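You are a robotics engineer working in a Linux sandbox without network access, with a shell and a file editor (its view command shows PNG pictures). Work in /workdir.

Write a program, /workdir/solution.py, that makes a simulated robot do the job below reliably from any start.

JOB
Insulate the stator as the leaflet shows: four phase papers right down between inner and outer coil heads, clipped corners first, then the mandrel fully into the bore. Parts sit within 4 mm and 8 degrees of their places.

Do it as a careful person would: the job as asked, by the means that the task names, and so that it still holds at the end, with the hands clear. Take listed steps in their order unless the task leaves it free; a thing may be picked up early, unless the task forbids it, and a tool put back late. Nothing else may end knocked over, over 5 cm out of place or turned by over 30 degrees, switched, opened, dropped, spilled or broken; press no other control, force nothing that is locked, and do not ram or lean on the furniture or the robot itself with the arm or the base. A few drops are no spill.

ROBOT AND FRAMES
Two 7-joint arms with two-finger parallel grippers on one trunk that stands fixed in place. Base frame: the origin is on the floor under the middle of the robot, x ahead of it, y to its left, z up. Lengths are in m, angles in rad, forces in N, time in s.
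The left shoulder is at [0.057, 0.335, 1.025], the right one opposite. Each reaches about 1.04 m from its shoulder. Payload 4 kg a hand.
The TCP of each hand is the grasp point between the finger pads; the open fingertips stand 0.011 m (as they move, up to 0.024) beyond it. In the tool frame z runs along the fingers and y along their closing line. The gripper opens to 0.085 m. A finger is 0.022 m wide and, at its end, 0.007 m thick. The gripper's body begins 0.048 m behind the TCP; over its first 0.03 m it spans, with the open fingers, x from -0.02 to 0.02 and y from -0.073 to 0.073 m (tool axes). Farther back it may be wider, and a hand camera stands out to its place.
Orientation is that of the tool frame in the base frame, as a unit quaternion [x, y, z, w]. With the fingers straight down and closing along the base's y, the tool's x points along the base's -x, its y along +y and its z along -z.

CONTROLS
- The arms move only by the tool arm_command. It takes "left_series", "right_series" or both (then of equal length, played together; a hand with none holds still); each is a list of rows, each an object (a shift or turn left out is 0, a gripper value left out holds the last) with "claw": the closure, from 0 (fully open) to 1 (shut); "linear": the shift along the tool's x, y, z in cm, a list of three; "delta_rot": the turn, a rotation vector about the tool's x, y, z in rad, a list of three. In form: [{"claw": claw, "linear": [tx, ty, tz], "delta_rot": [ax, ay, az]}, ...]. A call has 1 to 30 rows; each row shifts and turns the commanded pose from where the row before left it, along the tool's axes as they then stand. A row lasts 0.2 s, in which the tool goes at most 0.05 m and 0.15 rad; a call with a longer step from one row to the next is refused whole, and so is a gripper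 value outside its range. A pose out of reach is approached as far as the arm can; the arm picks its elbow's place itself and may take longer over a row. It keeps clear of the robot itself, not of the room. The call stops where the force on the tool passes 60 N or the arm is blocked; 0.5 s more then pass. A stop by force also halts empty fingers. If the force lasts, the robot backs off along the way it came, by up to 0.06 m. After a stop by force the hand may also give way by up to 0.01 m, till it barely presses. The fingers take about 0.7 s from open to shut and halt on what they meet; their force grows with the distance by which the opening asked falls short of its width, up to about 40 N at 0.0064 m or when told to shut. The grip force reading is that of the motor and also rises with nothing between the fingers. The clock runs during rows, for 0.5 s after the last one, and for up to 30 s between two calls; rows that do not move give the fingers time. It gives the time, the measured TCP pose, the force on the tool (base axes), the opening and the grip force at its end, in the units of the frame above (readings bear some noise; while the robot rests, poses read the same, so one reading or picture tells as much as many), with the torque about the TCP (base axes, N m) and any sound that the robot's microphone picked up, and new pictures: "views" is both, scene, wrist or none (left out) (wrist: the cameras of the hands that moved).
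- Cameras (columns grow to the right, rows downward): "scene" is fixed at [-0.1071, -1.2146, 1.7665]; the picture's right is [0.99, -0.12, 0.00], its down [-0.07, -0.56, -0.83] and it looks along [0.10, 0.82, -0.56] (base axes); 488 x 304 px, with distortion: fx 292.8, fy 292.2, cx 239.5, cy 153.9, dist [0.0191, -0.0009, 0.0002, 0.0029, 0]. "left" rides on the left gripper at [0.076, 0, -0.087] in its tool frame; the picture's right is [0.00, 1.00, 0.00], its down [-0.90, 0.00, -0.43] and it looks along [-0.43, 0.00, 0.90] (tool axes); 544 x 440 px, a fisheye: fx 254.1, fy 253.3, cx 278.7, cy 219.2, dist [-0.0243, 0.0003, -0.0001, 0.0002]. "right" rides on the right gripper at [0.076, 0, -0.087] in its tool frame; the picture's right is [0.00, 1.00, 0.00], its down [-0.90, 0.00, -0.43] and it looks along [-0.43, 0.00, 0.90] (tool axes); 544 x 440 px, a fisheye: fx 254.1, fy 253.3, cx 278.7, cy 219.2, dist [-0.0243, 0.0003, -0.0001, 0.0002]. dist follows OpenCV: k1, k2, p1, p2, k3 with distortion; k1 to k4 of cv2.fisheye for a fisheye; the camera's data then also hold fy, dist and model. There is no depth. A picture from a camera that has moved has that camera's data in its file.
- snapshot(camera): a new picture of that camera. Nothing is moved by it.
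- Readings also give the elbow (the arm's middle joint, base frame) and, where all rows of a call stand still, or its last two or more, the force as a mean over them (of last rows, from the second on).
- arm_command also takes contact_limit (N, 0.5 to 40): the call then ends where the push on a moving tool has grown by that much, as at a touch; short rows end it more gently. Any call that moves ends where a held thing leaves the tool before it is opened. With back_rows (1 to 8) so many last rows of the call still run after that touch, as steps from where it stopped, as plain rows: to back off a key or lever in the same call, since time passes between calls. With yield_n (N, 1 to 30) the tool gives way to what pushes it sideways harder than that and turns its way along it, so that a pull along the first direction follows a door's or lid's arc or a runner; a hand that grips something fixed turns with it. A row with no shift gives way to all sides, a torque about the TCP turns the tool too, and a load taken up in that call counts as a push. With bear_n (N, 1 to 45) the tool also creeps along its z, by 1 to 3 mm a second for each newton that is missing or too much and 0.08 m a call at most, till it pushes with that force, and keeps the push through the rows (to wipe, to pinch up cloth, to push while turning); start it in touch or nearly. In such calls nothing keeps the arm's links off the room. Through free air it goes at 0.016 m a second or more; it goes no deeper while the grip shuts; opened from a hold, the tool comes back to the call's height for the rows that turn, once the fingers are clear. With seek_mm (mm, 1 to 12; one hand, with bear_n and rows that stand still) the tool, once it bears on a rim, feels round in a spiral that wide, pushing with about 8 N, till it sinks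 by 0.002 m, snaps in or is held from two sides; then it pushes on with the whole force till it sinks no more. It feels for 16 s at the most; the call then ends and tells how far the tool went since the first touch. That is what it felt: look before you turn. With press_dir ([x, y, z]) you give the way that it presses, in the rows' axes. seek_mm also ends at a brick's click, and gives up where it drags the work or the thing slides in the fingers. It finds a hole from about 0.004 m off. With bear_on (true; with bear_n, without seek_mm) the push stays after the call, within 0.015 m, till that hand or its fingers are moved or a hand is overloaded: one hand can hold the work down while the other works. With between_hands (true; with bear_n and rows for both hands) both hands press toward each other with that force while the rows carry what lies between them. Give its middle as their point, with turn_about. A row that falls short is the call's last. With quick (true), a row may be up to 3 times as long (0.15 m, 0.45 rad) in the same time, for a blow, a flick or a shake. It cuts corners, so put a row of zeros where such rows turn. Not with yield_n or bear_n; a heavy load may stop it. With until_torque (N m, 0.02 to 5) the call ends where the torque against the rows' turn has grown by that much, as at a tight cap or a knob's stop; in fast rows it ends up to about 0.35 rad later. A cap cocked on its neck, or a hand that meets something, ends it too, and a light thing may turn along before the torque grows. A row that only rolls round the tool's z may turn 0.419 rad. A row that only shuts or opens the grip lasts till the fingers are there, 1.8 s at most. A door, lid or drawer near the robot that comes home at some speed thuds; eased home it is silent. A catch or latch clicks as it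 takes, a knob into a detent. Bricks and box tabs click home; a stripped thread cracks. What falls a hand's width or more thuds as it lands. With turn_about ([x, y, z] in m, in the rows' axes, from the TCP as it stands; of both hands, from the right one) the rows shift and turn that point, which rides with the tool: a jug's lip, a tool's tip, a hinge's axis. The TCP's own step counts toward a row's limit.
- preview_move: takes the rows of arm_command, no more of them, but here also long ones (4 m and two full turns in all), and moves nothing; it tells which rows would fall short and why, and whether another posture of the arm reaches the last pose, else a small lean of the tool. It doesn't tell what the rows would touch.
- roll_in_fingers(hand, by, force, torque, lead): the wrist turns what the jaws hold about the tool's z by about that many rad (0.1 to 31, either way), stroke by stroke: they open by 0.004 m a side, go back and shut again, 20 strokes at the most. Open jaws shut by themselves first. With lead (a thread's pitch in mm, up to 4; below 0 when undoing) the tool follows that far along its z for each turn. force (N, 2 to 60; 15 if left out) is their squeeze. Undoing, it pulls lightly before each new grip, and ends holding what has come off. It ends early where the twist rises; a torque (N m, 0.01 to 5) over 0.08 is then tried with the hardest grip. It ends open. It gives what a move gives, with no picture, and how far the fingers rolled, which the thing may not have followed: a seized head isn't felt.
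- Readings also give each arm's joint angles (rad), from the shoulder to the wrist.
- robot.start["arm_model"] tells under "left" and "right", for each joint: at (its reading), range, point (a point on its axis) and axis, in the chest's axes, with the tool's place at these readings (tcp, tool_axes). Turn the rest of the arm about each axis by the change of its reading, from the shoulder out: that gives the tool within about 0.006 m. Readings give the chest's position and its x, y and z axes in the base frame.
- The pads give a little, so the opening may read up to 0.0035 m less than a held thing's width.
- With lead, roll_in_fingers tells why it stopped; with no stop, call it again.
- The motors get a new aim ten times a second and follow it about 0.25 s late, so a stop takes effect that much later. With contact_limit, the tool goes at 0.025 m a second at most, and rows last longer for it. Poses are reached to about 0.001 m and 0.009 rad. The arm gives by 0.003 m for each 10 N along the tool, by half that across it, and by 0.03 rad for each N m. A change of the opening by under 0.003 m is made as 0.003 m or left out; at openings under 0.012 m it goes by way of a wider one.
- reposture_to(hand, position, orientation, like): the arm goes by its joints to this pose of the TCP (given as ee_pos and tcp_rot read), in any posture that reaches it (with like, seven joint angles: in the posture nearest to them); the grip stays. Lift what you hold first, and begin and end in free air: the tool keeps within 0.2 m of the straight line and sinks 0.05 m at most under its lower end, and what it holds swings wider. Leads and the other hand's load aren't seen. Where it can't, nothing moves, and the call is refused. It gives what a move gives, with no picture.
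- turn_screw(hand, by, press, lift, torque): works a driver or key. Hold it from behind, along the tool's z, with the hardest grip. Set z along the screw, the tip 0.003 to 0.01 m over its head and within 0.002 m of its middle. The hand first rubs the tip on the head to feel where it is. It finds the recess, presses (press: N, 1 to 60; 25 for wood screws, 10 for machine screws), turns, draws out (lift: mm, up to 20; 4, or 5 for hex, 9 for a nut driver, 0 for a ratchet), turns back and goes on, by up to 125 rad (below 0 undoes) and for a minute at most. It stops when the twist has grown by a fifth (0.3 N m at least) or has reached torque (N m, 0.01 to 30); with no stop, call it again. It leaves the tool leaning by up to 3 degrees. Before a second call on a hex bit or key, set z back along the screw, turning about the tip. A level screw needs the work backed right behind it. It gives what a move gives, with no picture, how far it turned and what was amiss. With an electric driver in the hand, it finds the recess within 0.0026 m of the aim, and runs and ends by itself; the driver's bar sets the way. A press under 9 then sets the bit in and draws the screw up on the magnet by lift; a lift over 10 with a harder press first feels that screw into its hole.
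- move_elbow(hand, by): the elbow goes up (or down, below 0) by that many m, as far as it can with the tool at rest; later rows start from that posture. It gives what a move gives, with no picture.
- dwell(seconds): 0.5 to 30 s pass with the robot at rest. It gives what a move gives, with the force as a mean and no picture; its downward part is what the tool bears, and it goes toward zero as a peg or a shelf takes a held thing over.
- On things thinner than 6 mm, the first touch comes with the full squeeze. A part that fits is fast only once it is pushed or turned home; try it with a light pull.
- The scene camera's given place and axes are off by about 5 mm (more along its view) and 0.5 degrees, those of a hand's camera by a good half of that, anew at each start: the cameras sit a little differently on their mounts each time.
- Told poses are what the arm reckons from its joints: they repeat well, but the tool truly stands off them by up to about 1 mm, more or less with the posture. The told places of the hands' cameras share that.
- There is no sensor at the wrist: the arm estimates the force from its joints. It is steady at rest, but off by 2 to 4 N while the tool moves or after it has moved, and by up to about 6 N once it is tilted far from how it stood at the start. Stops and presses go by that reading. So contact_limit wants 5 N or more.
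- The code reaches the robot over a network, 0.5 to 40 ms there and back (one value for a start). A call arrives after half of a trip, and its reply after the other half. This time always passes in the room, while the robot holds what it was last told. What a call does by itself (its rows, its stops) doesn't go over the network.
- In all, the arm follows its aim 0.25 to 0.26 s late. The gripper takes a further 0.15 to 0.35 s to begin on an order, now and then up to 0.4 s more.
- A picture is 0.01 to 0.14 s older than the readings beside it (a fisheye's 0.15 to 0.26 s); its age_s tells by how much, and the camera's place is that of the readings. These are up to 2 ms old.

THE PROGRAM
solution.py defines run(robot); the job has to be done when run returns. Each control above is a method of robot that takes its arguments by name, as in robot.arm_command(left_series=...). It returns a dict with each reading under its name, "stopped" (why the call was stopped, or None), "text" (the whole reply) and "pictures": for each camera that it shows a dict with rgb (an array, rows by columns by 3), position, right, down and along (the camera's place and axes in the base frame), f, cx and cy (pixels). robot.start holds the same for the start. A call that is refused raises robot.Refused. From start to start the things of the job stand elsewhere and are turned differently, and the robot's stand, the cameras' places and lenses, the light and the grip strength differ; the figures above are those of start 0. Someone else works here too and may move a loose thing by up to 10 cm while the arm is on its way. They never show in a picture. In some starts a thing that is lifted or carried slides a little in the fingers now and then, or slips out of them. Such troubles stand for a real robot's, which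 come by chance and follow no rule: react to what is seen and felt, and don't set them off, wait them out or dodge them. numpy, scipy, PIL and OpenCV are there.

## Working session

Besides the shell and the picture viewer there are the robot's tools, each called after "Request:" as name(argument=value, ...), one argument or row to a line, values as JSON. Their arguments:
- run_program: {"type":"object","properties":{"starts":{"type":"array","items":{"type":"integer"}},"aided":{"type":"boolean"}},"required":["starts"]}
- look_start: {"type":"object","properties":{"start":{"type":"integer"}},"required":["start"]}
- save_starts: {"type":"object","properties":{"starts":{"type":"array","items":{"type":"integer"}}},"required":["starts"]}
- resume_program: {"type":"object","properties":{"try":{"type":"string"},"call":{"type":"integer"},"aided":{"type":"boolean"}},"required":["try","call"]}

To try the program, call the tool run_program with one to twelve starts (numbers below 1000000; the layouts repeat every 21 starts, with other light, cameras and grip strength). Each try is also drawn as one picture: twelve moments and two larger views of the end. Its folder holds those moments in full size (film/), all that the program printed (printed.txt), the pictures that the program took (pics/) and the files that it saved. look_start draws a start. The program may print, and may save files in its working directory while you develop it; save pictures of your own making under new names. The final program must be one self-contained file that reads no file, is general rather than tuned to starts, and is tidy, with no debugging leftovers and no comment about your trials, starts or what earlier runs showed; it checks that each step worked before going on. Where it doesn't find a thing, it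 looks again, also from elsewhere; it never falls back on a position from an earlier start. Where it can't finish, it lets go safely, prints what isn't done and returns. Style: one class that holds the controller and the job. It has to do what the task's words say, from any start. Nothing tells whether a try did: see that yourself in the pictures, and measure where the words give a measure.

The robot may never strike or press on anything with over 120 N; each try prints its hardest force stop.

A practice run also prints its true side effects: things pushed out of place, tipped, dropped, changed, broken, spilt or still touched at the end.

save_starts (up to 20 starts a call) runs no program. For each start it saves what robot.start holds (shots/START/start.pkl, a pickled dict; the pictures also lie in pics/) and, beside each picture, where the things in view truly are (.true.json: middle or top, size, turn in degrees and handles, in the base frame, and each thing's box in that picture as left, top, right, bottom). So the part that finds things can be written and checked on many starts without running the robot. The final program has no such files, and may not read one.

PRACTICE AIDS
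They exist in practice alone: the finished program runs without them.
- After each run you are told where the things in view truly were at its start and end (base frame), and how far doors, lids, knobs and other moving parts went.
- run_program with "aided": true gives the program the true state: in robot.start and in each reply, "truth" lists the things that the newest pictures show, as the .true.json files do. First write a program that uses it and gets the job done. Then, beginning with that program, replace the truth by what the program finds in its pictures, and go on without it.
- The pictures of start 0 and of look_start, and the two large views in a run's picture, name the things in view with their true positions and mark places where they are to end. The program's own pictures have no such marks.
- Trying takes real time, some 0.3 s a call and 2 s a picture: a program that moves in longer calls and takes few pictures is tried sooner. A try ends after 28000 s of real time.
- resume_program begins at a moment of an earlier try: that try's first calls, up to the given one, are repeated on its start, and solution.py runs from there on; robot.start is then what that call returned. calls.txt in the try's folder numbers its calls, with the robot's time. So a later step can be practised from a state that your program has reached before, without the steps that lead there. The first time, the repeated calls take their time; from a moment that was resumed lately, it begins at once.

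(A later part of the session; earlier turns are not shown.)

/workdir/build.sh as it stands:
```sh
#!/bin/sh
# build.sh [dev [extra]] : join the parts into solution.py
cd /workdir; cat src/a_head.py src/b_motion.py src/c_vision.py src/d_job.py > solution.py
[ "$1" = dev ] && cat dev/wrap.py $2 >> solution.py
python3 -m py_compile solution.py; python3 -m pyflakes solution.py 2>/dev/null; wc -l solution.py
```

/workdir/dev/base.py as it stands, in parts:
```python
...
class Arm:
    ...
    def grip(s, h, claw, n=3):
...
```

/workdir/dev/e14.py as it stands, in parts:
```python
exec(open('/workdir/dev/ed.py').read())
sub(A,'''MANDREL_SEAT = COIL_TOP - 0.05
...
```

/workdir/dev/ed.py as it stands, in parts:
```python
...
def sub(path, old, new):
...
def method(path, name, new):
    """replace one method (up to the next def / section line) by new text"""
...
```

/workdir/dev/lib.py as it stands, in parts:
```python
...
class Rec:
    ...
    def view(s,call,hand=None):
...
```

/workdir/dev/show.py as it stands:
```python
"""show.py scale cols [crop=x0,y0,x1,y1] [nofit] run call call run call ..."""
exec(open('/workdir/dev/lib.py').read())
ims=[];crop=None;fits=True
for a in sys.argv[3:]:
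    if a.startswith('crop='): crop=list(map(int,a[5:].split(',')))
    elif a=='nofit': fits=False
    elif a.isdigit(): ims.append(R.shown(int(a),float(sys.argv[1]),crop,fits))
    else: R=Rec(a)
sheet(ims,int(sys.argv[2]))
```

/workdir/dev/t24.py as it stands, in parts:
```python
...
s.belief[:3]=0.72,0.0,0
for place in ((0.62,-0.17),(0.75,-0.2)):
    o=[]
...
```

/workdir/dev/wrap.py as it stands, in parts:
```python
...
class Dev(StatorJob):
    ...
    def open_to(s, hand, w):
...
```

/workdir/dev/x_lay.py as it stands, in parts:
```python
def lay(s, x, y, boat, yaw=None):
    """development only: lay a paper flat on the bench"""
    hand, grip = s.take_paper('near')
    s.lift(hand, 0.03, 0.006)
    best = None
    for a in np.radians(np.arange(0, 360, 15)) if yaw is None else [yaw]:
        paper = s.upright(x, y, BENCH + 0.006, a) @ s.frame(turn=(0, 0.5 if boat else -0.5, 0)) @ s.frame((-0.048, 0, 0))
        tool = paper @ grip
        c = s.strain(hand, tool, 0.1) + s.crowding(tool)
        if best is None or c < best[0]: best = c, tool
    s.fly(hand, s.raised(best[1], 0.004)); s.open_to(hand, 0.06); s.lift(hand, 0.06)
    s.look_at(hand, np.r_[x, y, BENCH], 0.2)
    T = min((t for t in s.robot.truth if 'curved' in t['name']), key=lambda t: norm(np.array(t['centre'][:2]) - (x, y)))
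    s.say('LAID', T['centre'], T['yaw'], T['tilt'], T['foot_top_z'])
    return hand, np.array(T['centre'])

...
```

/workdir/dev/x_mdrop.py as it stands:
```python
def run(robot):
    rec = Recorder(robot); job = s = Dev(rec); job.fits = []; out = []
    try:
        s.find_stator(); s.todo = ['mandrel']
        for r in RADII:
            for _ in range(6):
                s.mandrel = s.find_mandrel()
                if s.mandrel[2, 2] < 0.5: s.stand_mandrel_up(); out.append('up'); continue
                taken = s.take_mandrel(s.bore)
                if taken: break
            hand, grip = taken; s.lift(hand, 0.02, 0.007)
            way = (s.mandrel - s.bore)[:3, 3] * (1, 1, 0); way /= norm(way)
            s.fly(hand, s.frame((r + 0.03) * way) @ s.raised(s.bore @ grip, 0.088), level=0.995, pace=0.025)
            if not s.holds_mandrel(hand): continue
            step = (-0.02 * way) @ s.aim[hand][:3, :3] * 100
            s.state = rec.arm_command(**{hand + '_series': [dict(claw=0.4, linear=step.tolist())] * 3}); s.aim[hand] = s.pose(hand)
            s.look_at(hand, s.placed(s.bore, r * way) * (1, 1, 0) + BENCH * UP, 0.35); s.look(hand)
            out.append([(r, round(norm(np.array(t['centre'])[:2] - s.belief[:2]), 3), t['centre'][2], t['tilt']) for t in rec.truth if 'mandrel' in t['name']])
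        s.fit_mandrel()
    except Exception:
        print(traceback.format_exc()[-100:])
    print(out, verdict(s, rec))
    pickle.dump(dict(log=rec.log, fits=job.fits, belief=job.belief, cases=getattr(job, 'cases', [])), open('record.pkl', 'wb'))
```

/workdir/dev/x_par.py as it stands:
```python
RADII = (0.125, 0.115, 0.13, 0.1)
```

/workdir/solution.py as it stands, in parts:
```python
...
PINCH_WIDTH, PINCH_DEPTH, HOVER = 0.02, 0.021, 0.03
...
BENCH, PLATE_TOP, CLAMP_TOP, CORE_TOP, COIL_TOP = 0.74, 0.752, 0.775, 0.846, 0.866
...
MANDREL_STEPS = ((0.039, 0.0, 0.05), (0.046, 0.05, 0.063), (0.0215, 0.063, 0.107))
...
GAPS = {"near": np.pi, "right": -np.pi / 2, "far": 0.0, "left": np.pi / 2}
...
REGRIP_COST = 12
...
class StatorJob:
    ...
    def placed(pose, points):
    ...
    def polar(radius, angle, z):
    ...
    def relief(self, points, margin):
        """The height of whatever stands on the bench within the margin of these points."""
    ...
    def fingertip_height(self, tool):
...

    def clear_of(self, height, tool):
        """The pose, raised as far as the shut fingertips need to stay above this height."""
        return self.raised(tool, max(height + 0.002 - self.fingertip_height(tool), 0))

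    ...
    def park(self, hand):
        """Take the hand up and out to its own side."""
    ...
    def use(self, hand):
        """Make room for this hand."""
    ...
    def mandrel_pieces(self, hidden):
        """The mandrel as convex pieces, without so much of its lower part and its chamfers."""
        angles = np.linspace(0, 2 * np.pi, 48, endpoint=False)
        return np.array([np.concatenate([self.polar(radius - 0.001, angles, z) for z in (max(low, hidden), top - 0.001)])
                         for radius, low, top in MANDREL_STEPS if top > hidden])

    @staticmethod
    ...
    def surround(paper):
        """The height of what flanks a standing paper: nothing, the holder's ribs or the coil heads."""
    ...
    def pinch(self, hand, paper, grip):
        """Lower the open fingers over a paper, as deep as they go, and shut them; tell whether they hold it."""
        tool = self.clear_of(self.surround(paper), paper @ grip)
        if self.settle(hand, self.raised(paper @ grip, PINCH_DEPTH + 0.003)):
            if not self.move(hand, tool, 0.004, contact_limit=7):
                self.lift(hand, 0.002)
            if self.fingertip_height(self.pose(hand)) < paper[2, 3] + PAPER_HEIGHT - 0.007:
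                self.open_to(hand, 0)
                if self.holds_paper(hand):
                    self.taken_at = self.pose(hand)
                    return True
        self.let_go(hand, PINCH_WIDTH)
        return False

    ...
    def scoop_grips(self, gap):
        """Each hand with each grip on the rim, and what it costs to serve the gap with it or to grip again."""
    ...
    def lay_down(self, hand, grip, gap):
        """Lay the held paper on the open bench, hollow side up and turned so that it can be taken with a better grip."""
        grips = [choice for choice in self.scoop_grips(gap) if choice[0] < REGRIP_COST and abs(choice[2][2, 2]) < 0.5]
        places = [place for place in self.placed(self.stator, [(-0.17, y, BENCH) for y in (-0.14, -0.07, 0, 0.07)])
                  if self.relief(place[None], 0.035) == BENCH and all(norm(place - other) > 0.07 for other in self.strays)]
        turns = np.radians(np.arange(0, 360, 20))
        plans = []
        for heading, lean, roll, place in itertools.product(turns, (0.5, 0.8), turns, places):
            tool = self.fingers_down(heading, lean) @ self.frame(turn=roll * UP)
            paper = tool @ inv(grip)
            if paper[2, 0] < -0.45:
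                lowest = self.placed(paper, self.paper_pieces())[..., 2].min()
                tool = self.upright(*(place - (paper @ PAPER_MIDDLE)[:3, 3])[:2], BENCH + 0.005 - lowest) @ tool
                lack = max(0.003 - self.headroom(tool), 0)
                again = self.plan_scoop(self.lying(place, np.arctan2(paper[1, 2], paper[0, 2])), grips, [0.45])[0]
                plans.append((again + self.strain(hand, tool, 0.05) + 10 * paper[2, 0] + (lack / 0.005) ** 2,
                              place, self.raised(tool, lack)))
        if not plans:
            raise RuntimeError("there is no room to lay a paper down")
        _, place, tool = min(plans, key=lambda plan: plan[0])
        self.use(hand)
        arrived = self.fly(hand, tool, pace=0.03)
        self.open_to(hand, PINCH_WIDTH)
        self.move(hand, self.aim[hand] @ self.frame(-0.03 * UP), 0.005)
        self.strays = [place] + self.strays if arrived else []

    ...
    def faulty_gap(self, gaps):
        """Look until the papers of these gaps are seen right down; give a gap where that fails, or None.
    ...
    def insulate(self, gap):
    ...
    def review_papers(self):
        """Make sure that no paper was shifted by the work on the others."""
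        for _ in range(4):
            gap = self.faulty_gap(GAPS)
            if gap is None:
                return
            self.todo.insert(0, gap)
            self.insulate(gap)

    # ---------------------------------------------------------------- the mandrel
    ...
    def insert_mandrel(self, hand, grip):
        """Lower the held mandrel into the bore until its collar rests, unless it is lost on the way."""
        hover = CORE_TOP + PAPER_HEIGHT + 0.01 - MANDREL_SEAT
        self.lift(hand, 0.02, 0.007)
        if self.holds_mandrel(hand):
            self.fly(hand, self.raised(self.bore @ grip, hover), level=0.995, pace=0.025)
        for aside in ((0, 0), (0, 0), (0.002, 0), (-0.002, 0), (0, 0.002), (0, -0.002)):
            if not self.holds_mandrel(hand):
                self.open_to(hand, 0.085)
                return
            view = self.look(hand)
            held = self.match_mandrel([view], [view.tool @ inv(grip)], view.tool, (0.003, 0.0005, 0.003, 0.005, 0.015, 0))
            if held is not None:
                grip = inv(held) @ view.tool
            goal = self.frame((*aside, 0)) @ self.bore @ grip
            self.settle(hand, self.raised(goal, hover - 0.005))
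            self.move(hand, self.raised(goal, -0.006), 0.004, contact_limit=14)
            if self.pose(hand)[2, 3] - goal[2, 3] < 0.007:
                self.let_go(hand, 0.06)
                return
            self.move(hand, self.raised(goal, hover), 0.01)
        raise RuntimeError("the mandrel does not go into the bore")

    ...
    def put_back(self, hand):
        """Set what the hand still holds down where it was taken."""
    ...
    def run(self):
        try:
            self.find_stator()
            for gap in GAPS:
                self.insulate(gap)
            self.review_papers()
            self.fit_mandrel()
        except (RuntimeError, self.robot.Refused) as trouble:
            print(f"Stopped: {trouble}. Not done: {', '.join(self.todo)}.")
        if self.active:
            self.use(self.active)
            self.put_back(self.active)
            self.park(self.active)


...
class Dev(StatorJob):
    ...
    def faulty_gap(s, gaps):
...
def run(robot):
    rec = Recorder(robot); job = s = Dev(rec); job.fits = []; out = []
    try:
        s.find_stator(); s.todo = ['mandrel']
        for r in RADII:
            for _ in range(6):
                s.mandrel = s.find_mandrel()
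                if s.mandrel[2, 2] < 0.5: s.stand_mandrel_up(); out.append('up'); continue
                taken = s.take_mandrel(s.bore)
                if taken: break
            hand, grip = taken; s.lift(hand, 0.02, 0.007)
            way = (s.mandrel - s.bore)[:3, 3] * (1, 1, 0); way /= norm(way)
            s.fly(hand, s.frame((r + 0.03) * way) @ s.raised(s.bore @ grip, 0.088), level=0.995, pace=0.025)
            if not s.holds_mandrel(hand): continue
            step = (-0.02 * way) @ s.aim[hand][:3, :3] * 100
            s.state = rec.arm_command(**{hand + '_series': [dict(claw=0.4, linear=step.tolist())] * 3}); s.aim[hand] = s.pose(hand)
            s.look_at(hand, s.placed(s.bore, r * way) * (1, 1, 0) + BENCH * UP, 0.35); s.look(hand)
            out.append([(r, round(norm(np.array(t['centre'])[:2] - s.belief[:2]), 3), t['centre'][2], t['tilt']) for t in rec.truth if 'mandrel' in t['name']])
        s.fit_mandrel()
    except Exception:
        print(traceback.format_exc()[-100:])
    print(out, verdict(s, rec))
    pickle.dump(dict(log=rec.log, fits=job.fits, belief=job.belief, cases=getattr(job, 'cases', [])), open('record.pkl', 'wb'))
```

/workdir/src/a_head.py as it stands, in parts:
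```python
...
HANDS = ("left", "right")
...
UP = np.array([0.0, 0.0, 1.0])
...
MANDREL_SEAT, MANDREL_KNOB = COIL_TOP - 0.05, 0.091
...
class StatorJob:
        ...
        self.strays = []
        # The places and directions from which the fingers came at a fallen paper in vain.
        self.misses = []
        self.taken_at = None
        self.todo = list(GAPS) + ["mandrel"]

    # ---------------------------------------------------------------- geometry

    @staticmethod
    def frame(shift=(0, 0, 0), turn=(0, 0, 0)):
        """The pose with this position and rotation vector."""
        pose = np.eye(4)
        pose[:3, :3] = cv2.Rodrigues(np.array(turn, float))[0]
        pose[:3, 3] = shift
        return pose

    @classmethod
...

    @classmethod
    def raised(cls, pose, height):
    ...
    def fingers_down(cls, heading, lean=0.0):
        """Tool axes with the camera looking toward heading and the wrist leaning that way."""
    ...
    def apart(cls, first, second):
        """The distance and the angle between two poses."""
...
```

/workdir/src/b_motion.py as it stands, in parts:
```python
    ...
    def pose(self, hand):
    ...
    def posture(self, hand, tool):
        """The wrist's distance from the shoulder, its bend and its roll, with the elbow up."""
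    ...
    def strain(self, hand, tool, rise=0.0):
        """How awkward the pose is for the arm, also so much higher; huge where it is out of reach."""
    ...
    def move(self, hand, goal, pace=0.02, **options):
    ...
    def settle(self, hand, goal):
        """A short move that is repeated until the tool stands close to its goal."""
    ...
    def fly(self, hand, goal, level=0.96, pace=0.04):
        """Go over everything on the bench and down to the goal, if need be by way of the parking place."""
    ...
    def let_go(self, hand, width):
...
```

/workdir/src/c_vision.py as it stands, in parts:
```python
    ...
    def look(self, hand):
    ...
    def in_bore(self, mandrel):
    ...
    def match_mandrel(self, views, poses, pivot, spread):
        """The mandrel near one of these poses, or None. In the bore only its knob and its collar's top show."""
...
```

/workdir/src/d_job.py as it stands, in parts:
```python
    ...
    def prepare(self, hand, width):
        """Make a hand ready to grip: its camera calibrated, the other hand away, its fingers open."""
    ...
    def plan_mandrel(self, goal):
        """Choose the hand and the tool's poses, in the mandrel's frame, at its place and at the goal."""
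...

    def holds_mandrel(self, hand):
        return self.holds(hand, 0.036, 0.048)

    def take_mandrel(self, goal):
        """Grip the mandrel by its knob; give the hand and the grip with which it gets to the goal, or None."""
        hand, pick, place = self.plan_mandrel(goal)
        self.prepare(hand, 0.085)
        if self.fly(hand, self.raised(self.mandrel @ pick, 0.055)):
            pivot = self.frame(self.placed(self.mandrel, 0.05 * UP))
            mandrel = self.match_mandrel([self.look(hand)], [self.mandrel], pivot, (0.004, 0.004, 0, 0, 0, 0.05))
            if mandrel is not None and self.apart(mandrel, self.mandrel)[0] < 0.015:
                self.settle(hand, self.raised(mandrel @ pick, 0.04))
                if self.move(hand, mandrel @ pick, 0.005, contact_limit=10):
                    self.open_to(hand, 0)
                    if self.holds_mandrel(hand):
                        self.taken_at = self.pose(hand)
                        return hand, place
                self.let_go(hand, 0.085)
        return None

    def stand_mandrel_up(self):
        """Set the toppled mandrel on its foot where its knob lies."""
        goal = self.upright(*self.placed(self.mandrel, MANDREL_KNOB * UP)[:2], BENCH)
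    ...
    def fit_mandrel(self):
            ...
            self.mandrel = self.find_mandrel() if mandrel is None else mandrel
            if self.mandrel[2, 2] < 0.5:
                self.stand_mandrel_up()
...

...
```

Request:
run_program(
  starts=[4,17,15],
  aided=true,
)

```text
start 4: the program ran to its end; ended at 573 s after 311 calls; force stops 0; side effects: none; picture: runs/036_start4/film.png
truly, at the start (base frame, m): curved phase paper middle [0.538, 0.212, 0.77], turned 11.0 degrees; curved phase paper middle [0.578, 0.219, 0.77], turned 11.0 degrees; curved phase paper middle [0.617, 0.227, 0.77], turned 11.0 degrees; curved phase paper middle [0.656, 0.234, 0.77], turned 11.0 degrees; short stepped mandrel middle [0.747, -0.201, 0.793], turned -173.0 degrees; phase paper holder middle [0.596, 0.223, 0.752], turned 11.0 degrees
truly, at the end (base frame, m): curved phase paper middle [0.538, 0.212, 0.77], turned 11.0 degrees; curved phase paper middle [0.578, 0.219, 0.77], turned 11.0 degrees; curved phase paper middle [0.617, 0.227, 0.77], turned 11.0 degrees; curved phase paper middle [0.656, 0.234, 0.77], turned 11.0 degrees; short stepped mandrel middle [0.64, -0.139, 0.786], turned -37.0 degrees; ball bearing middle [0.61, -0.44, 0.744], turned -90.0 degrees; brass spacer middle [0.7, -0.43, 0.744], turned -90.0 degrees; cage rotor middle [0.82, -0.46, 0.822], turned -90.0 degrees; ball bearing middle [0.61, -0.51, 0.744], turned -90.0 degrees; rotor holder middle [0.82, -0.46, 0.765], turned -90.0 degrees; leaflet middle [0.979, -0.049, 0.873], turned -91.0 degrees; phase paper holder middle [0.596, 0.223, 0.752], turned 11.0 degrees; fan motor stator middle [0.735, -0.57, 0.762], turned -90.0 degrees; preload washer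 middle [0.61, -0.59, 0.759], turned -90.0 degrees; washer rest middle [0.61, -0.59, 0.749], turned -90.0 degrees
e mandrel could not be put into the bore")
RuntimeError: the mandrel could not be put into the bore

[[(0.125, 0.187, 0.786, 76)], 'up', 'up', 'up', 'up', 'up', 'up', 'up', 'up', 'up', 'up', 'up', 'up', 'up', 'up', 'up', 'up', 'up', 'up'] ERR [99.0, 99.0, 99.0, 99.0] 204.8

start 17: the program ran to its end; ended at 493 s after 271 calls; force stops 0; side effects: ph mandrel was dropped, not set down; picture: runs/036_start17/film.png
truly, at the start (base frame, m): curved phase paper middle [0.538, 0.272, 0.77], turned -8.0 degrees; curved phase paper middle [0.577, 0.266, 0.77], turned -8.0 degrees; curved phase paper middle [0.617, 0.261, 0.77], turned -8.0 degrees; curved phase paper middle [0.657, 0.255, 0.77], turned -8.0 degrees; short stepped mandrel middle [0.627, -0.09, 0.793], turned -80.0 degrees; phase paper holder middle [0.596, 0.264, 0.752], turned -8.0 degrees; cream terminal board middle [0.66, 0.53, 0.751], turned -10.0 degrees
truly, at the end (base frame, m): curved phase paper middle [0.577, 0.266, 0.77], turned -8.0 degrees; curved phase paper middle [0.617, 0.261, 0.77], turned -8.0 degrees; curved phase paper middle [0.657, 0.255, 0.77], turned -8.0 degrees; short stepped mandrel middle [0.608, -0.077, 0.786], turned -34.0 degrees; ball bearing middle [0.61, -0.39, 0.744], turned -90.0 degrees; brass spacer middle [0.7, -0.38, 0.744], turned -90.0 degrees; ball bearing middle [0.61, -0.46, 0.744], turned -90.0 degrees; cage rotor middle [0.82, -0.41, 0.822], turned -90.0 degrees; rotor holder middle [0.82, -0.41, 0.765], turned -90.0 degrees; phase paper holder middle [0.596, 0.264, 0.752], turned -8.0 degrees; leaflet middle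 [0.991, 0.009, 0.873], turned -109.0 degrees; preload washer middle [0.61, -0.54, 0.759], turned -90.0 degrees; fan motor stator middle [0.735, -0.52, 0.762], turned -90.0 degrees; washer rest middle [0.61, -0.54, 0.749], turned -90.0 degrees
e mandrel could not be put into the bore")
RuntimeError: the mandrel could not be put into the bore

[[(0.125, 0.142, 0.794, 0)], [(0.115, 0.193, 0.786, 76)], 'up', 'up', 'up', 'up', 'up', 'up', 'up', 'up', 'up', 'up', 'up', 'up'] ERR [99.0, 99.0, 99.0, 99.0] 210.2

start 15: the program ran to its end; ended at 176 s after 134 calls; force stops 0; side effects: ph mandrel was dropped, not set down; picture: runs/036_start15/film.png
truly, at the start (base frame, m): curved phase paper middle [0.696, -0.348, 0.77], turned -72.0 degrees; curved phase paper middle [0.708, -0.386, 0.77], turned -72.0 degrees; curved phase paper middle [0.721, -0.424, 0.77], turned -72.0 degrees; curved phase paper middle [0.733, -0.462, 0.77], turned -72.0 degrees; short stepped mandrel middle [0.506, -0.627, 0.793], turned -131.0 degrees
truly, at the end (base frame, m): curved phase paper middle [0.696, -0.348, 0.77], turned -72.0 degrees; curved phase paper middle [0.708, -0.386, 0.77], turned -72.0 degrees; curved phase paper middle [0.721, -0.424, 0.77], turned -72.0 degrees; curved phase paper middle [0.733, -0.462, 0.77], turned -72.0 degrees; short stepped mandrel middle [0.566, -0.452, 0.869], turned 60.0 degrees; phase paper holder middle [0.714, -0.403, 0.752], turned -72.0 degrees
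[[(0.125, 0.148, 0.794, 0)], [(0.115, 0.176, 0.794, 0)], [(0.13, 0.178, 0.794, 0)], [(0.1, 0.152, 0.794, 0)]] ERR [99.0, 99.0, 99.0, 99.0] 1.0
```

```bash
cd /workdir; awk '/toppled/{n++} n>=1 && n<=2' runs/036_start17/log.txt | grep -v spot | sed -E "s/ +/ /g; s/ \[[^]]*\] \[[^]]*\] (stopped|$)/ \1/" | cut -c1-190 | head -40
```

```text
 64 91.1 NOTE toppled right lean 35
 65 95.9 play left 15 ok [0.391 0.455 1.125] err [-0.5 0.7 0.4] 0.004 [-0.9, -1.3, 1.6] 0.0508 
 66 100.1 play right 18 ok [0.629 0.105 0.955] err [ 0.6 -0.1 -0.1] 0.003 [0.1, -2.4, 1.0] 0.0853 
 70 104.7 play right 11 ok [0.647 0.033 0.963] err [ 0. -0.5 0.2] 0.003 [-0.5, -1.9, 1.2] 0.0853 
 74 109.3 play right 11 ok [ 0.703 -0.014 0.955] err [-0.1 0. 0.6] 0.007 [1.6, -0.3, 0.9] 0.0853 
 77 111.0 stator ok [0.7206 0.0798] 0.33 cam [ 1.3 0.9 4.1 0.2 1. -2.1] drift [-0.1 -0.1 -0.4]
 77 111.0 stator ok [0.7205 0.08 ] 0.31 cam [ 1.5 1.5 4.5 0.3 0.7 -2.5] drift [-0.2 -0.5 -0.3]
 77 111.0 stator ok [0.7204 0.0802] 0.29 cam [ 1.3 1.9 4.7 1. 0.3 -2.7] drift [-0.2 -0.4 -0.3]
 80 119.6 play right 32 ok [ 0.6 -0.113 0.96 ] err [-0.3 0.5 0.3] 0.002 [-1.9, 0.1, 0.2] 0.0853 
 83 121.9 match mandrel [ 0.6078 -0.0723 0.7848] yaw -110.6 tilt 77.9 c 8 l 0.23 moved [-1.7 5.1 -0. ] [ 0. 0. -4.5] TRUE-est [ 0.2 -4.7 1.2] -34.0 76
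 84 127.9 play right 26 ok [ 0.525 -0.081 0.954] err [-0.4 1.1 -0.1] 0.005 [-0.6, -0.7, -0.4] 0.0853 
 87 129.7 match mandrel [ 0.6118 -0.0596 0.7935] yaw -11.4 tilt 0.0 c 16 l 0.35 moved [ 2.4 10.2 0. ] [ 0. 0. -11.4] TRUE-est [ -3.8 -17.4 -7.5] -34.0 76
 87 129.7 match mandrel [ 0.6301 -0.0686 0.7848] yaw -28.5 tilt 77.9 c 11 l 0.29 moved [13.3 5.2 -0. ] [ -0. -0. -28.5] TRUE-est [-22.1 -8.4 1.2] -34.0 76
 87 129.7 match mandrel [ 0.6124 -0.0669 0.7848] yaw 52.8 tilt 77.9 c 13 l 0.34 moved [-2. -3.7 0. ] [-0. -0. 7.8] TRUE-est [ -4.4 -10.1 1.2] -34.0 76
 87 129.7 match mandrel [ 0.6095 -0.066 0.7848] yaw 97.6 tilt 77.9 c 14 l 0.33 moved [ 1.1 -4.5 0. ] [-0. -0. 7.6] TRUE-est [ -1.5 -11. 1.2] -34.0 76
 87 129.7 match mandrel [ 0.6095 -0.0659 0.7848] yaw 98.3 tilt 77.9 c 14 l 0.33 moved [ 1.2 -4.3 -0. ] [ 0. -0. -36.7] TRUE-est [ -1.5 -11.1 1.2] -34.0 76
 87 129.7 match mandrel [ 0.5983 -0.0592 0.7848] yaw 179.1 tilt 77.9 c 9 l 0.25 moved [-2.9 10.4 0. ] [ 0. -0. -0.9] TRUE-est [ 9.7 -17.8 1.2] -34.0 76
 87 129.7 match mandrel [ 0.609 -0.0773 0.7848] yaw -106.0 tilt 77.9 c 41 l 0.82 moved [1.8 0.4 0. ] [-0. 0. 29.] TRUE-est [-1. 0.3 1.2] -34.0 76
 87 129.7 match mandrel [ 0.609 -0.0773 0.7848] yaw -106.0 tilt 77.9 c 41 l 0.82 moved [1.8 0.5 0. ] [ -0. 0. -16.] TRUE-est [-1. 0.3 1.2] -34.0 76
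 87 129.7 match mandrel [ 0.6292 -0.0698 0.7848] yaw -31.4 tilt 77.9 c 12 l 0.32 moved [12.6 4.3 0. ] [-0. -0. 13.6] TRUE-est [-21.2 -7.2 1.2] -34.0 76
 87 129.7 NOTE toppled right lean 35
 89 137.1 play right 24 ok [ 0.599 -0.113 0.96 ] err [ 0.2 -0.2 -0.2] 0.007 [0.3, -0.6, 0.9] 0.0853 
 92 139.5 match mandrel [ 0.6083 -0.0721 0.7848] yaw -110.3 tilt 77.9 c 8 l 0.24 moved [-0.4 5.1 0. ] [-0. -0. -4.2] TRUE-est [-0.3 -4.9 1.2] -34.0 76
 93 145.4 play right 26 ok [ 0.524 -0.081 0.954] err [ 0.1 -0.2 0.7] 0.002 [-0.6, -2.7, 1.9] 0.0853 
 96 147.1 match mandrel [ 0.6118 -0.0595 0.7935] yaw 0.2 tilt 0.0 c 15 l 0.35 moved [ 2.4 10.3 0. ] [0. 0. 0.2] TRUE-est [ -3.8 -17.5 -7.5] -34.0 76
 96 147.1 match mandrel [ 0.6303 -0.0682 0.7848] yaw -28.0 tilt 77.9 c 10 l 0.30 moved [13.5 5.5 -0. ] [ -0. 0. -28.] TRUE-est [-22.3 -8.8 1.2] -34.0 76
 96 147.1 match mandrel [ 0.6124 -0.0668 0.7848] yaw 53.2 tilt 77.9 c 12 l 0.34 moved [-2.1 -3.6 0. ] [-0. -0. 8.2] TRUE-est [ -4.4 -10.2 1.2] -34.0 76
 96 147.1 match mandrel [ 0.6097 -0.0658 0.7848] yaw 97.9 tilt 77.9 c 13 l 0.34 moved [ 1.4 -4.2 0. ] [0. 0. 7.9] TRUE-est [ -1.7 -11.2 1.2] -34.0 76
 96 147.1 match mandrel [ 0.6098 -0.0657 0.7848] yaw 98.9 tilt 77.9 c 13 l 0.33 moved [ 1.6 -4.1 -0. ] [ 0. -0. -36.1] TRUE-est [ -1.8 -11.3 1.2] -34.0 76
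 96 147.1 match mandrel [ 0.5984 -0.059 0.7848] yaw 179.1 tilt 77.9 c 8 l 0.25 moved [-2.8 10.6 0. ] [ 0. 0. -0.9] TRUE-est [ 9.6 -18. 1.2] -34.0 76
 96 147.1 match mandrel [ 0.6091 -0.0772 0.7848] yaw -106.0 tilt 77.9 c 37 l 0.81 moved [1.9 0.5 0. ] [-0. 0. 29.] TRUE-est [-1.1 0.2 1.2] -34.0 76
 96 147.1 match mandrel [ 0.6091 -0.0772 0.7848] yaw -105.9 tilt 77.9 c 37 l 0.81 moved [2. 0.5 0. ] [ 0. 0. -15.9] TRUE-est [-1.1 0.2 1.2] -34.0 76
 96 147.1 match mandrel [ 0.6287 -0.0708 0.7848] yaw -33.1 tilt 77.9 c 9 l 0.30 moved [12.3 3.5 0. ] [-0. -0. 11.9] TRUE-est [-20.7 -6.2 1.2] -34.0 76
```

```bash
cd /workdir; python3 dev/show.py 1 2 036_start17 83 87
```

```text
(no output)
```

View /workdir/pics/a.png

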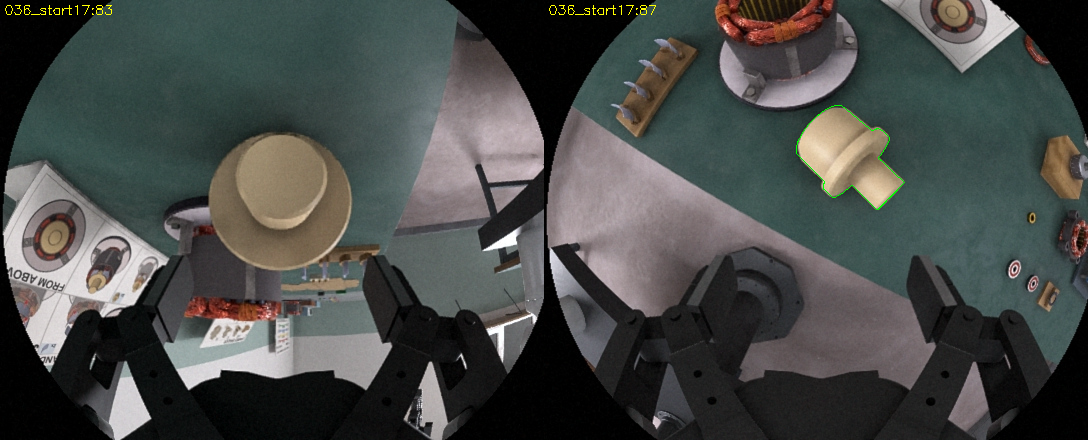

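```bash
cd /workdir; cat > dev/e15.py <<'E'
exec(open('/workdir/dev/ed.py').read())
method(D,'take_mandrel','''    def take_mandrel(self, goal):
        """Grip the mandrel by its knob; give the hand and the grip with which it gets to the goal, or None."""
        hand, pick, place = self.plan_mandrel(goal)
        self.prepare(hand, 0.085)
        mandrel = self.mandrel
        if not self.fly(hand, self.raised(mandrel @ pick, 0.055)):
            return None
        if self.stands(mandrel):
            mandrel = self.match_mandrel([self.look(hand)], [mandrel], mandrel, (0.004, 0.004, 0, 0, 0, 0))
        if mandrel is not None and self.apart(mandrel, self.mandrel)[0] < 0.015:
            self.settle(hand, self.raised(mandrel @ pick, 0.04))
            if self.move(hand, mandrel @ pick, 0.005, contact_limit=10):
                self.open_to(hand, 0)
                if self.holds_mandrel(hand):
                    self.taken_at = self.pose(hand)
                    return hand, place
            self.let_go(hand, 0.085)
        return None
''')
sub(D,'''    def holds_mandrel(self, hand):''','''    @staticmethod
    def stands(mandrel):
        return mandrel[2, 2] > 0.5

    def holds_mandrel(self, hand):''')
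sub(D,'if self.mandrel[2, 2] < 0.5:','if not self.stands(self.mandrel):')
sub('/workdir/dev/x_mdrop.py',"            hand, grip = taken;","            else: break\n            hand, grip = taken;")
E
python3 dev/e15.py; ./build.sh dev "dev/x_par.py dev/x_mdrop.py"
```

```text
1507 solution.py
```

Request:
run_program(
  starts=[4,17],
  aided=true,
)

```text
start 4: the program ran to its end; ended at 116 s after 78 calls; force stops 0; side effects: ph mandrel was dropped, not set down; picture: runs/037_start4/film.png
truly, at the start (base frame, m): curved phase paper middle [0.538, 0.212, 0.77], turned 11.0 degrees; curved phase paper middle [0.578, 0.219, 0.77], turned 11.0 degrees; curved phase paper middle [0.617, 0.227, 0.77], turned 11.0 degrees; curved phase paper middle [0.656, 0.234, 0.77], turned 11.0 degrees; short stepped mandrel middle [0.747, -0.201, 0.793], turned -173.0 degrees; phase paper holder middle [0.596, 0.223, 0.752], turned 11.0 degrees
truly, at the end (base frame, m): curved phase paper middle [0.538, 0.212, 0.77], turned 11.0 degrees; curved phase paper middle [0.578, 0.219, 0.77], turned 11.0 degrees; curved phase paper middle [0.617, 0.227, 0.77], turned 11.0 degrees; curved phase paper middle [0.656, 0.234, 0.77], turned 11.0 degrees; short stepped mandrel middle [0.838, -0.124, 0.786], turned 130.0 degrees; brass spacer middle [0.7, -0.43, 0.744], turned -90.0 degrees; ball bearing middle [0.61, -0.44, 0.744], turned -90.0 degrees; leaflet middle [0.979, -0.049, 0.873], turned -91.0 degrees; cage rotor middle [0.82, -0.46, 0.822], turned -90.0 degrees; rotor holder middle [0.82, -0.46, 0.765], turned -90.0 degrees; ball bearing middle [0.61, -0.51, 0.744], turned -90.0 degrees; phase paper holder middle [0.596, 0.223, 0.752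], turned 11.0 degrees
rel
    raise RuntimeError("the mandrel is out of reach")
RuntimeError: the mandrel is out of reach

[[(0.125, 0.14, 0.794, 0)], [(0.115, 0.193, 0.786, 80)]] ERR [99.0, 99.0, 99.0, 99.0] 211.2

start 17: the program ran to its end; ended at 321 s after 189 calls; force stops 0; side effects: ph mandrel was dropped, not set down; picture: runs/037_start17/film.png
truly, at the start (base frame, m): curved phase paper middle [0.538, 0.272, 0.77], turned -8.0 degrees; curved phase paper middle [0.577, 0.266, 0.77], turned -8.0 degrees; curved phase paper middle [0.617, 0.261, 0.77], turned -8.0 degrees; curved phase paper middle [0.657, 0.255, 0.77], turned -8.0 degrees; short stepped mandrel middle [0.627, -0.09, 0.793], turned -80.0 degrees; phase paper holder middle [0.596, 0.264, 0.752], turned -8.0 degrees; cream terminal board middle [0.66, 0.53, 0.751], turned -10.0 degrees
truly, at the end (base frame, m): curved phase paper middle [0.538, 0.272, 0.77], turned -8.0 degrees; curved phase paper middle [0.577, 0.266, 0.77], turned -8.0 degrees; curved phase paper middle [0.617, 0.261, 0.77], turned -8.0 degrees; curved phase paper middle [0.657, 0.255, 0.77], turned -8.0 degrees; short stepped mandrel middle [0.769, -0.097, 0.786], turned 131.0 degrees; leaflet middle [0.991, 0.009, 0.873], turned -109.0 degrees; phase paper holder middle [0.596, 0.264, 0.752], turned -8.0 degrees; brass spacer middle [0.7, -0.38, 0.744], turned -90.0 degrees; ball bearing middle [0.61, -0.39, 0.744], turned -90.0 degrees; cage rotor middle [0.82, -0.41, 0.822], turned -90.0 degrees; rotor holder middle [0.82, -0.41, 0.765], turned -90.0 degrees
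rel
    raise RuntimeError("the mandrel is out of reach")
RuntimeError: the mandrel is out of reach

[[(0.125, 0.192, 0.786, 80)], 'up', [(0.115, 0.188, 0.786, 80)], 'up', [(0.13, 0.207, 0.786, 80)], 'up', [(0.1, 0.142, 0.786, 96)]] ERR [99.0, 99.0, 99.0, 99.0] 201.7
```

```bash
cd /workdir; python3 - <<'E'
exec(open('/workdir/dev/ed.py').read())
method(D,'plan_mandrel','''    def plan_mandrel(self, goal):
        """Choose the hand and the tool's poses, in the mandrel's frame, at its place and at the goal."""
        def awkwardness(hand, mandrel, grip):
            tool = mandrel @ grip
            slant = 30 * abs(tool[2, 1]) + 4 * (1 + tool[2, 2])
            crowding = 0 if self.in_bore(mandrel) else self.crowding(tool, 0, False)
            return self.strain(hand, tool, 0.08) + 0.1 * abs(self.posture(hand, tool)[2]) + slant + crowding

        plans = []
        leans = range(0, 46, 5) if self.in_bore(goal) else range(-40, 91, 10)
        for hand, lean in itertools.product(HANDS, np.radians(leans)):
            grips = [self.frame(MANDREL_KNOB * UP) @ self.fingers_down(heading, lean)
                     for heading in np.radians(range(0, 360, 10))]
            pick, place = ([awkwardness(hand, at, grip) for grip in grips] for at in (self.mandrel, goal))
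            plans.append((min(pick) + min(place), hand, grips[np.argmin(pick)], grips[np.argmin(place)]))
        cost, *plan = min(plans, key=lambda plan: plan[0])
        if cost >= 100:
            raise RuntimeError("the mandrel is out of reach")
        return plan
''')
E
sed -i 's/((0.62,-0.17),(0.75,-0.2))/((0.62,-0.17),(0.75,-0.2),(0.838,-0.124))/' dev/t24.py; python3 dev/t24.py; echo 'RADII = (0.115, 0.11, 0.12, 0.1, 0.09)' > dev/x_par.py; ./build.sh dev "dev/x_par.py dev/x_mdrop.py"
```

```text
r10(0) r10(0) r5(0) r10(0) r20(0) l15(0) r15(0) r5(0) r15(0) r10(0) r15(0) l15(0) r10(0) l25(0) r5(0) r-0(0) r15(0) l15(0) r20(0) r15(0) r20(0) 0.1625666618347168
r70 z-0.99 y0.00(1) | r80 z-1.00 y0.00(1) | r90 z-0.98 y0.00(1) | l50 z-0.88 y0.00(0) | r30 z-0.67 y0.00(0) | r40 z-0.79 y0.00(0) | l30 z-0.67 y0.00(0) | l30 z-0.67 y0.00(2) | r40 z-0.79 y0.00(0) | r30 z-0.67 y0.00(0) | r40 z-0.79 y0.00(0) | r70 z-0.99 y0.00(0)
r90 z-0.98 y0.00(2) | r90 z-0.98 y0.00(2) | r90 z-0.98 y0.00(2) | r90 z-0.98 y0.00(3) | r80 z-1.00 y0.00(2) | r-40 z-0.79 y0.00(0) | l30 z-0.67 y0.00(1) | r30 z-0.67 y0.00(1) | r-40 z-0.79 y0.00(0) | r40 z-0.79 y0.00(1) | r90 z-0.98 y0.00(3) | r90 z-0.98 y0.00(2)
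-- | -- | -- | -- | -- | r90 z-0.85 y0.49(6) | r50 z-0.88 y0.00(3) | r20 z-0.53 y0.00(1) | r30 z-0.67 y0.00(0) | r50 z-0.84 y-0.33(1) | r90 z-0.92 y-0.33(3) | r90 z-0.85 y-0.49(2)
1509 solution.py
```

Request:
run_program(
  starts=[17,19],
  aided=true,
)

```text
start 17: the program ran to its end; ended at 157 s after 105 calls; force stops 0; side effects: ph mandrel on the floor; ph mandrel was dropped, not set down; picture: runs/038_start17/film.png
truly, at the start (base frame, m): curved phase paper middle [0.538, 0.272, 0.77], turned -8.0 degrees; curved phase paper middle [0.577, 0.266, 0.77], turned -8.0 degrees; curved phase paper middle [0.617, 0.261, 0.77], turned -8.0 degrees; curved phase paper middle [0.657, 0.255, 0.77], turned -8.0 degrees; short stepped mandrel middle [0.627, -0.09, 0.793], turned -80.0 degrees; phase paper holder middle [0.596, 0.264, 0.752], turned -8.0 degrees; cream terminal board middle [0.66, 0.53, 0.751], turned -10.0 degrees
truly, at the end (base frame, m): curved phase paper middle [0.538, 0.272, 0.77], turned -8.0 degrees; curved phase paper middle [0.577, 0.266, 0.77], turned -8.0 degrees; curved phase paper middle [0.617, 0.261, 0.77], turned -8.0 degrees; curved phase paper middle [0.657, 0.255, 0.77], turned -8.0 degrees; short stepped mandrel middle [0.285, -0.023, 0.046], turned 40.0 degrees; phase paper holder middle [0.596, 0.264, 0.752], turned -8.0 degrees; cream terminal board middle [0.66, 0.53, 0.751], turned -10.0 degrees; brown spares mailer right inner wall middle [0.65, 0.648, 0.741], turned to 0.0 degrees (shut 90.0, open 0.0); leaflet middle [0.991, 0.009, 0.873], turned -109.0 degrees; preload washer middle [0.61, -0.54, 0.759], turned -90.0 degrees; ball bearing middle [0.61, -0.46, 0.744], turned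 -90.0 degrees; ball bearing middle [0.61, -0.39, 0.744], turned -90.0 degrees; brown spares mailer right wall top middle [0.65, 0.68, 0.741], turned to 0.0 degrees (shut 90.0, open 0.0); washer rest middle [0.61, -0.54, 0.749], turned -90.0 degrees
truly, parts that move: brown spares mailer right inner wall turns from 90 (shut) to 0 (open) degrees: 0 at the start, 0 to 0 on the way, 0 at the end; brown spares mailer right wall top turns from 90 (shut) to 0 (open) degrees: 0 at the start, 0 to 0 on the way, 0 at the end
mandrel
    raise RuntimeError("the mandrel was not found")
RuntimeError: the mandrel was not found

[[(0.115, 0.346, 0.786, 80)], 'up', [(0.11, 0.447, 0.046, 81)]] ERR [99.0, 99.0, 99.0, 99.0] 937.0

start 19: the program ran to its end; ended at 283 s after 202 calls; force stops 0; side effects: ph mandrel was dropped, not set down; picture: runs/038_start19/film.png
truly, at the start (base frame, m): curved phase paper middle [0.637, 0.209, 0.77], turned -4.0 degrees; curved phase paper middle [0.677, 0.206, 0.77], turned -4.0 degrees; curved phase paper middle [0.717, 0.204, 0.77], turned -4.0 degrees; curved phase paper middle [0.756, 0.201, 0.77], turned -4.0 degrees; short stepped mandrel middle [0.598, -0.183, 0.793], turned -110.0 degrees
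truly, at the end (base frame, m): curved phase paper middle [0.637, 0.209, 0.77], turned -4.0 degrees; curved phase paper middle [0.677, 0.206, 0.77], turned -4.0 degrees; curved phase paper middle [0.717, 0.204, 0.77], turned -4.0 degrees; curved phase paper middle [0.756, 0.201, 0.77], turned -4.0 degrees; short stepped mandrel middle [0.796, -0.202, 0.794], turned -22.0 degrees; phase paper holder middle [0.695, 0.205, 0.752], turned -4.0 degrees; cream terminal board middle [0.61, 0.48, 0.751], turned -10.0 degrees
mandrel
    raise RuntimeError("the mandrel was not found")
RuntimeError: the mandrel was not found

[[(0.11, 0.186, 0.786, 79)], 'up', [(0.12, 0.194, 0.786, 80)], 'up', [(0.1, 0.264, 0.794, 180)]] ERR [99.0, 99.0, 99.0, 99.0] 274.6
```

```bash
cd /workdir; cat > dev/e16.py <<'E'
exec(open('/workdir/dev/ed.py').read())
method(B,'clear_of','')
sub(D,'''        tool = self.clear_of(self.surround(paper), paper @ grip)
        if self.settle(hand, self.raised(paper @ grip, PINCH_DEPTH + 0.003)):
            if not self.move(hand, tool, 0.004, contact_limit=7):
''','''        tool = paper @ grip
        lack = max(self.surround(paper) + 0.002 - self.fingertip_height(tool), 0)
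        if self.settle(hand, self.raised(tool, PINCH_DEPTH + 0.003)):
            if not self.move(hand, self.raised(tool, lack), 0.004, contact_limit=7):
''')
sub(D,'''        for _ in range(4):
            gap = self.faulty_gap(GAPS)
            if gap is None:
                return
            self.todo.insert(0, gap)
            self.insulate(gap)
''','''        for _ in range(6):
            gap = self.faulty_gap(GAPS)
            if gap is None:
                return
            self.todo.insert(0, gap)
            self.insulate(gap)
        raise RuntimeError("the papers do not stay in their places")
''')
sub(D,'''        except (RuntimeError, self.robot.Refused) as trouble:
            print(f"Stopped: {trouble}. Not done: {', '.join(self.todo)}.")
        if self.active:
            self.use(self.active)
            self.put_back(self.active)
            self.park(self.active)
''','''        except (RuntimeError, ValueError, self.robot.Refused) as trouble:
            undone = [f"the paper of the {step} gap" if step in GAPS else f"the {step}" for step in self.todo]
            print(f"Stopped: {trouble}. Not put in: {', '.join(undone)}.")
        if self.active:
            with contextlib.suppress(self.robot.Refused):
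                self.use(self.active)
                self.put_back(self.active)
                self.park(self.active)
''')
sub(D,'''        """Lay the held paper on the open bench, hollow side up and turned so that it can be taken with a better grip."""
        grips = [choice for choice in self.scoop_grips(gap) if choice[0] < REGRIP_COST and abs(choice[2][2, 2]) < 0.5]
        places = [place for place in self.placed(self.stator, [(-0.17, y, BENCH) for y in (-0.14, -0.07, 0, 0.07)])
                  if self.relief(place[None], 0.035) == BENCH and all(norm(place - other) > 0.07 for other in self.strays)]
''','''        """Lay the held paper on the open bench, hollow side up and turned for a better grip on one of its ends."""
        grips = [choice for choice in self.scoop_grips(gap) if choice[0] < REGRIP_COST and abs(choice[2][2, 2]) < 0.5]
        places = self.placed(self.stator, [(-0.17, y, BENCH) for y in (-0.14, -0.07, 0, 0.07)])
        places = [place for place in places[self.relief(places, 0.035) == BENCH]
                  if all(norm(place - other) > 0.07 for other in self.strays)]
''')
sub(C,'''        return np.array([np.concatenate([self.polar(radius - 0.001, angles, z) for z in (max(low, hidden), top - 0.001)])
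                         for radius, low, top in MANDREL_STEPS if top > hidden])
''','''        steps = [(radius - 0.001, max(low, hidden), top - 0.001) for radius, low, top in MANDREL_STEPS if top > hidden]
        return np.array([np.concatenate([self.polar(radius, angles, z) for z in ends]) for radius, *ends in steps])
''')
sub(D,'''            held = self.match_mandrel([view], [view.tool @ inv(grip)], view.tool, (0.003, 0.0005, 0.003, 0.005, 0.015, 0))
''','''            held = self.match_mandrel([view], [view.tool @ inv(grip)], view.tool,
                                      (0.003, 0.0005, 0.003, 0.005, 0.015, 0))
''')
E
python3 dev/e16.py; ./build.sh; awk 'length>120{print FILENAME": "FNR": "length}' src/*.py; python3 - <<'E'
import re
s=open('/workdir/solution.py').read()
for n in re.findall(r'def (\w+)',s)+re.findall(r'\b[A-Z_]{3,}\b',s):
    if len(re.findall(r'\b%s\b'%n,s))<2: print('unused',n)
E
./build.sh dev
```

```text
1370 solution.py
unused __init__
unused INTER_LINEAR
unused INTER_AREA
unused BORDER_CONSTANT
unused MORPH_ELLIPSE
unused MORPH_GRADIENT
1485 solution.py
```

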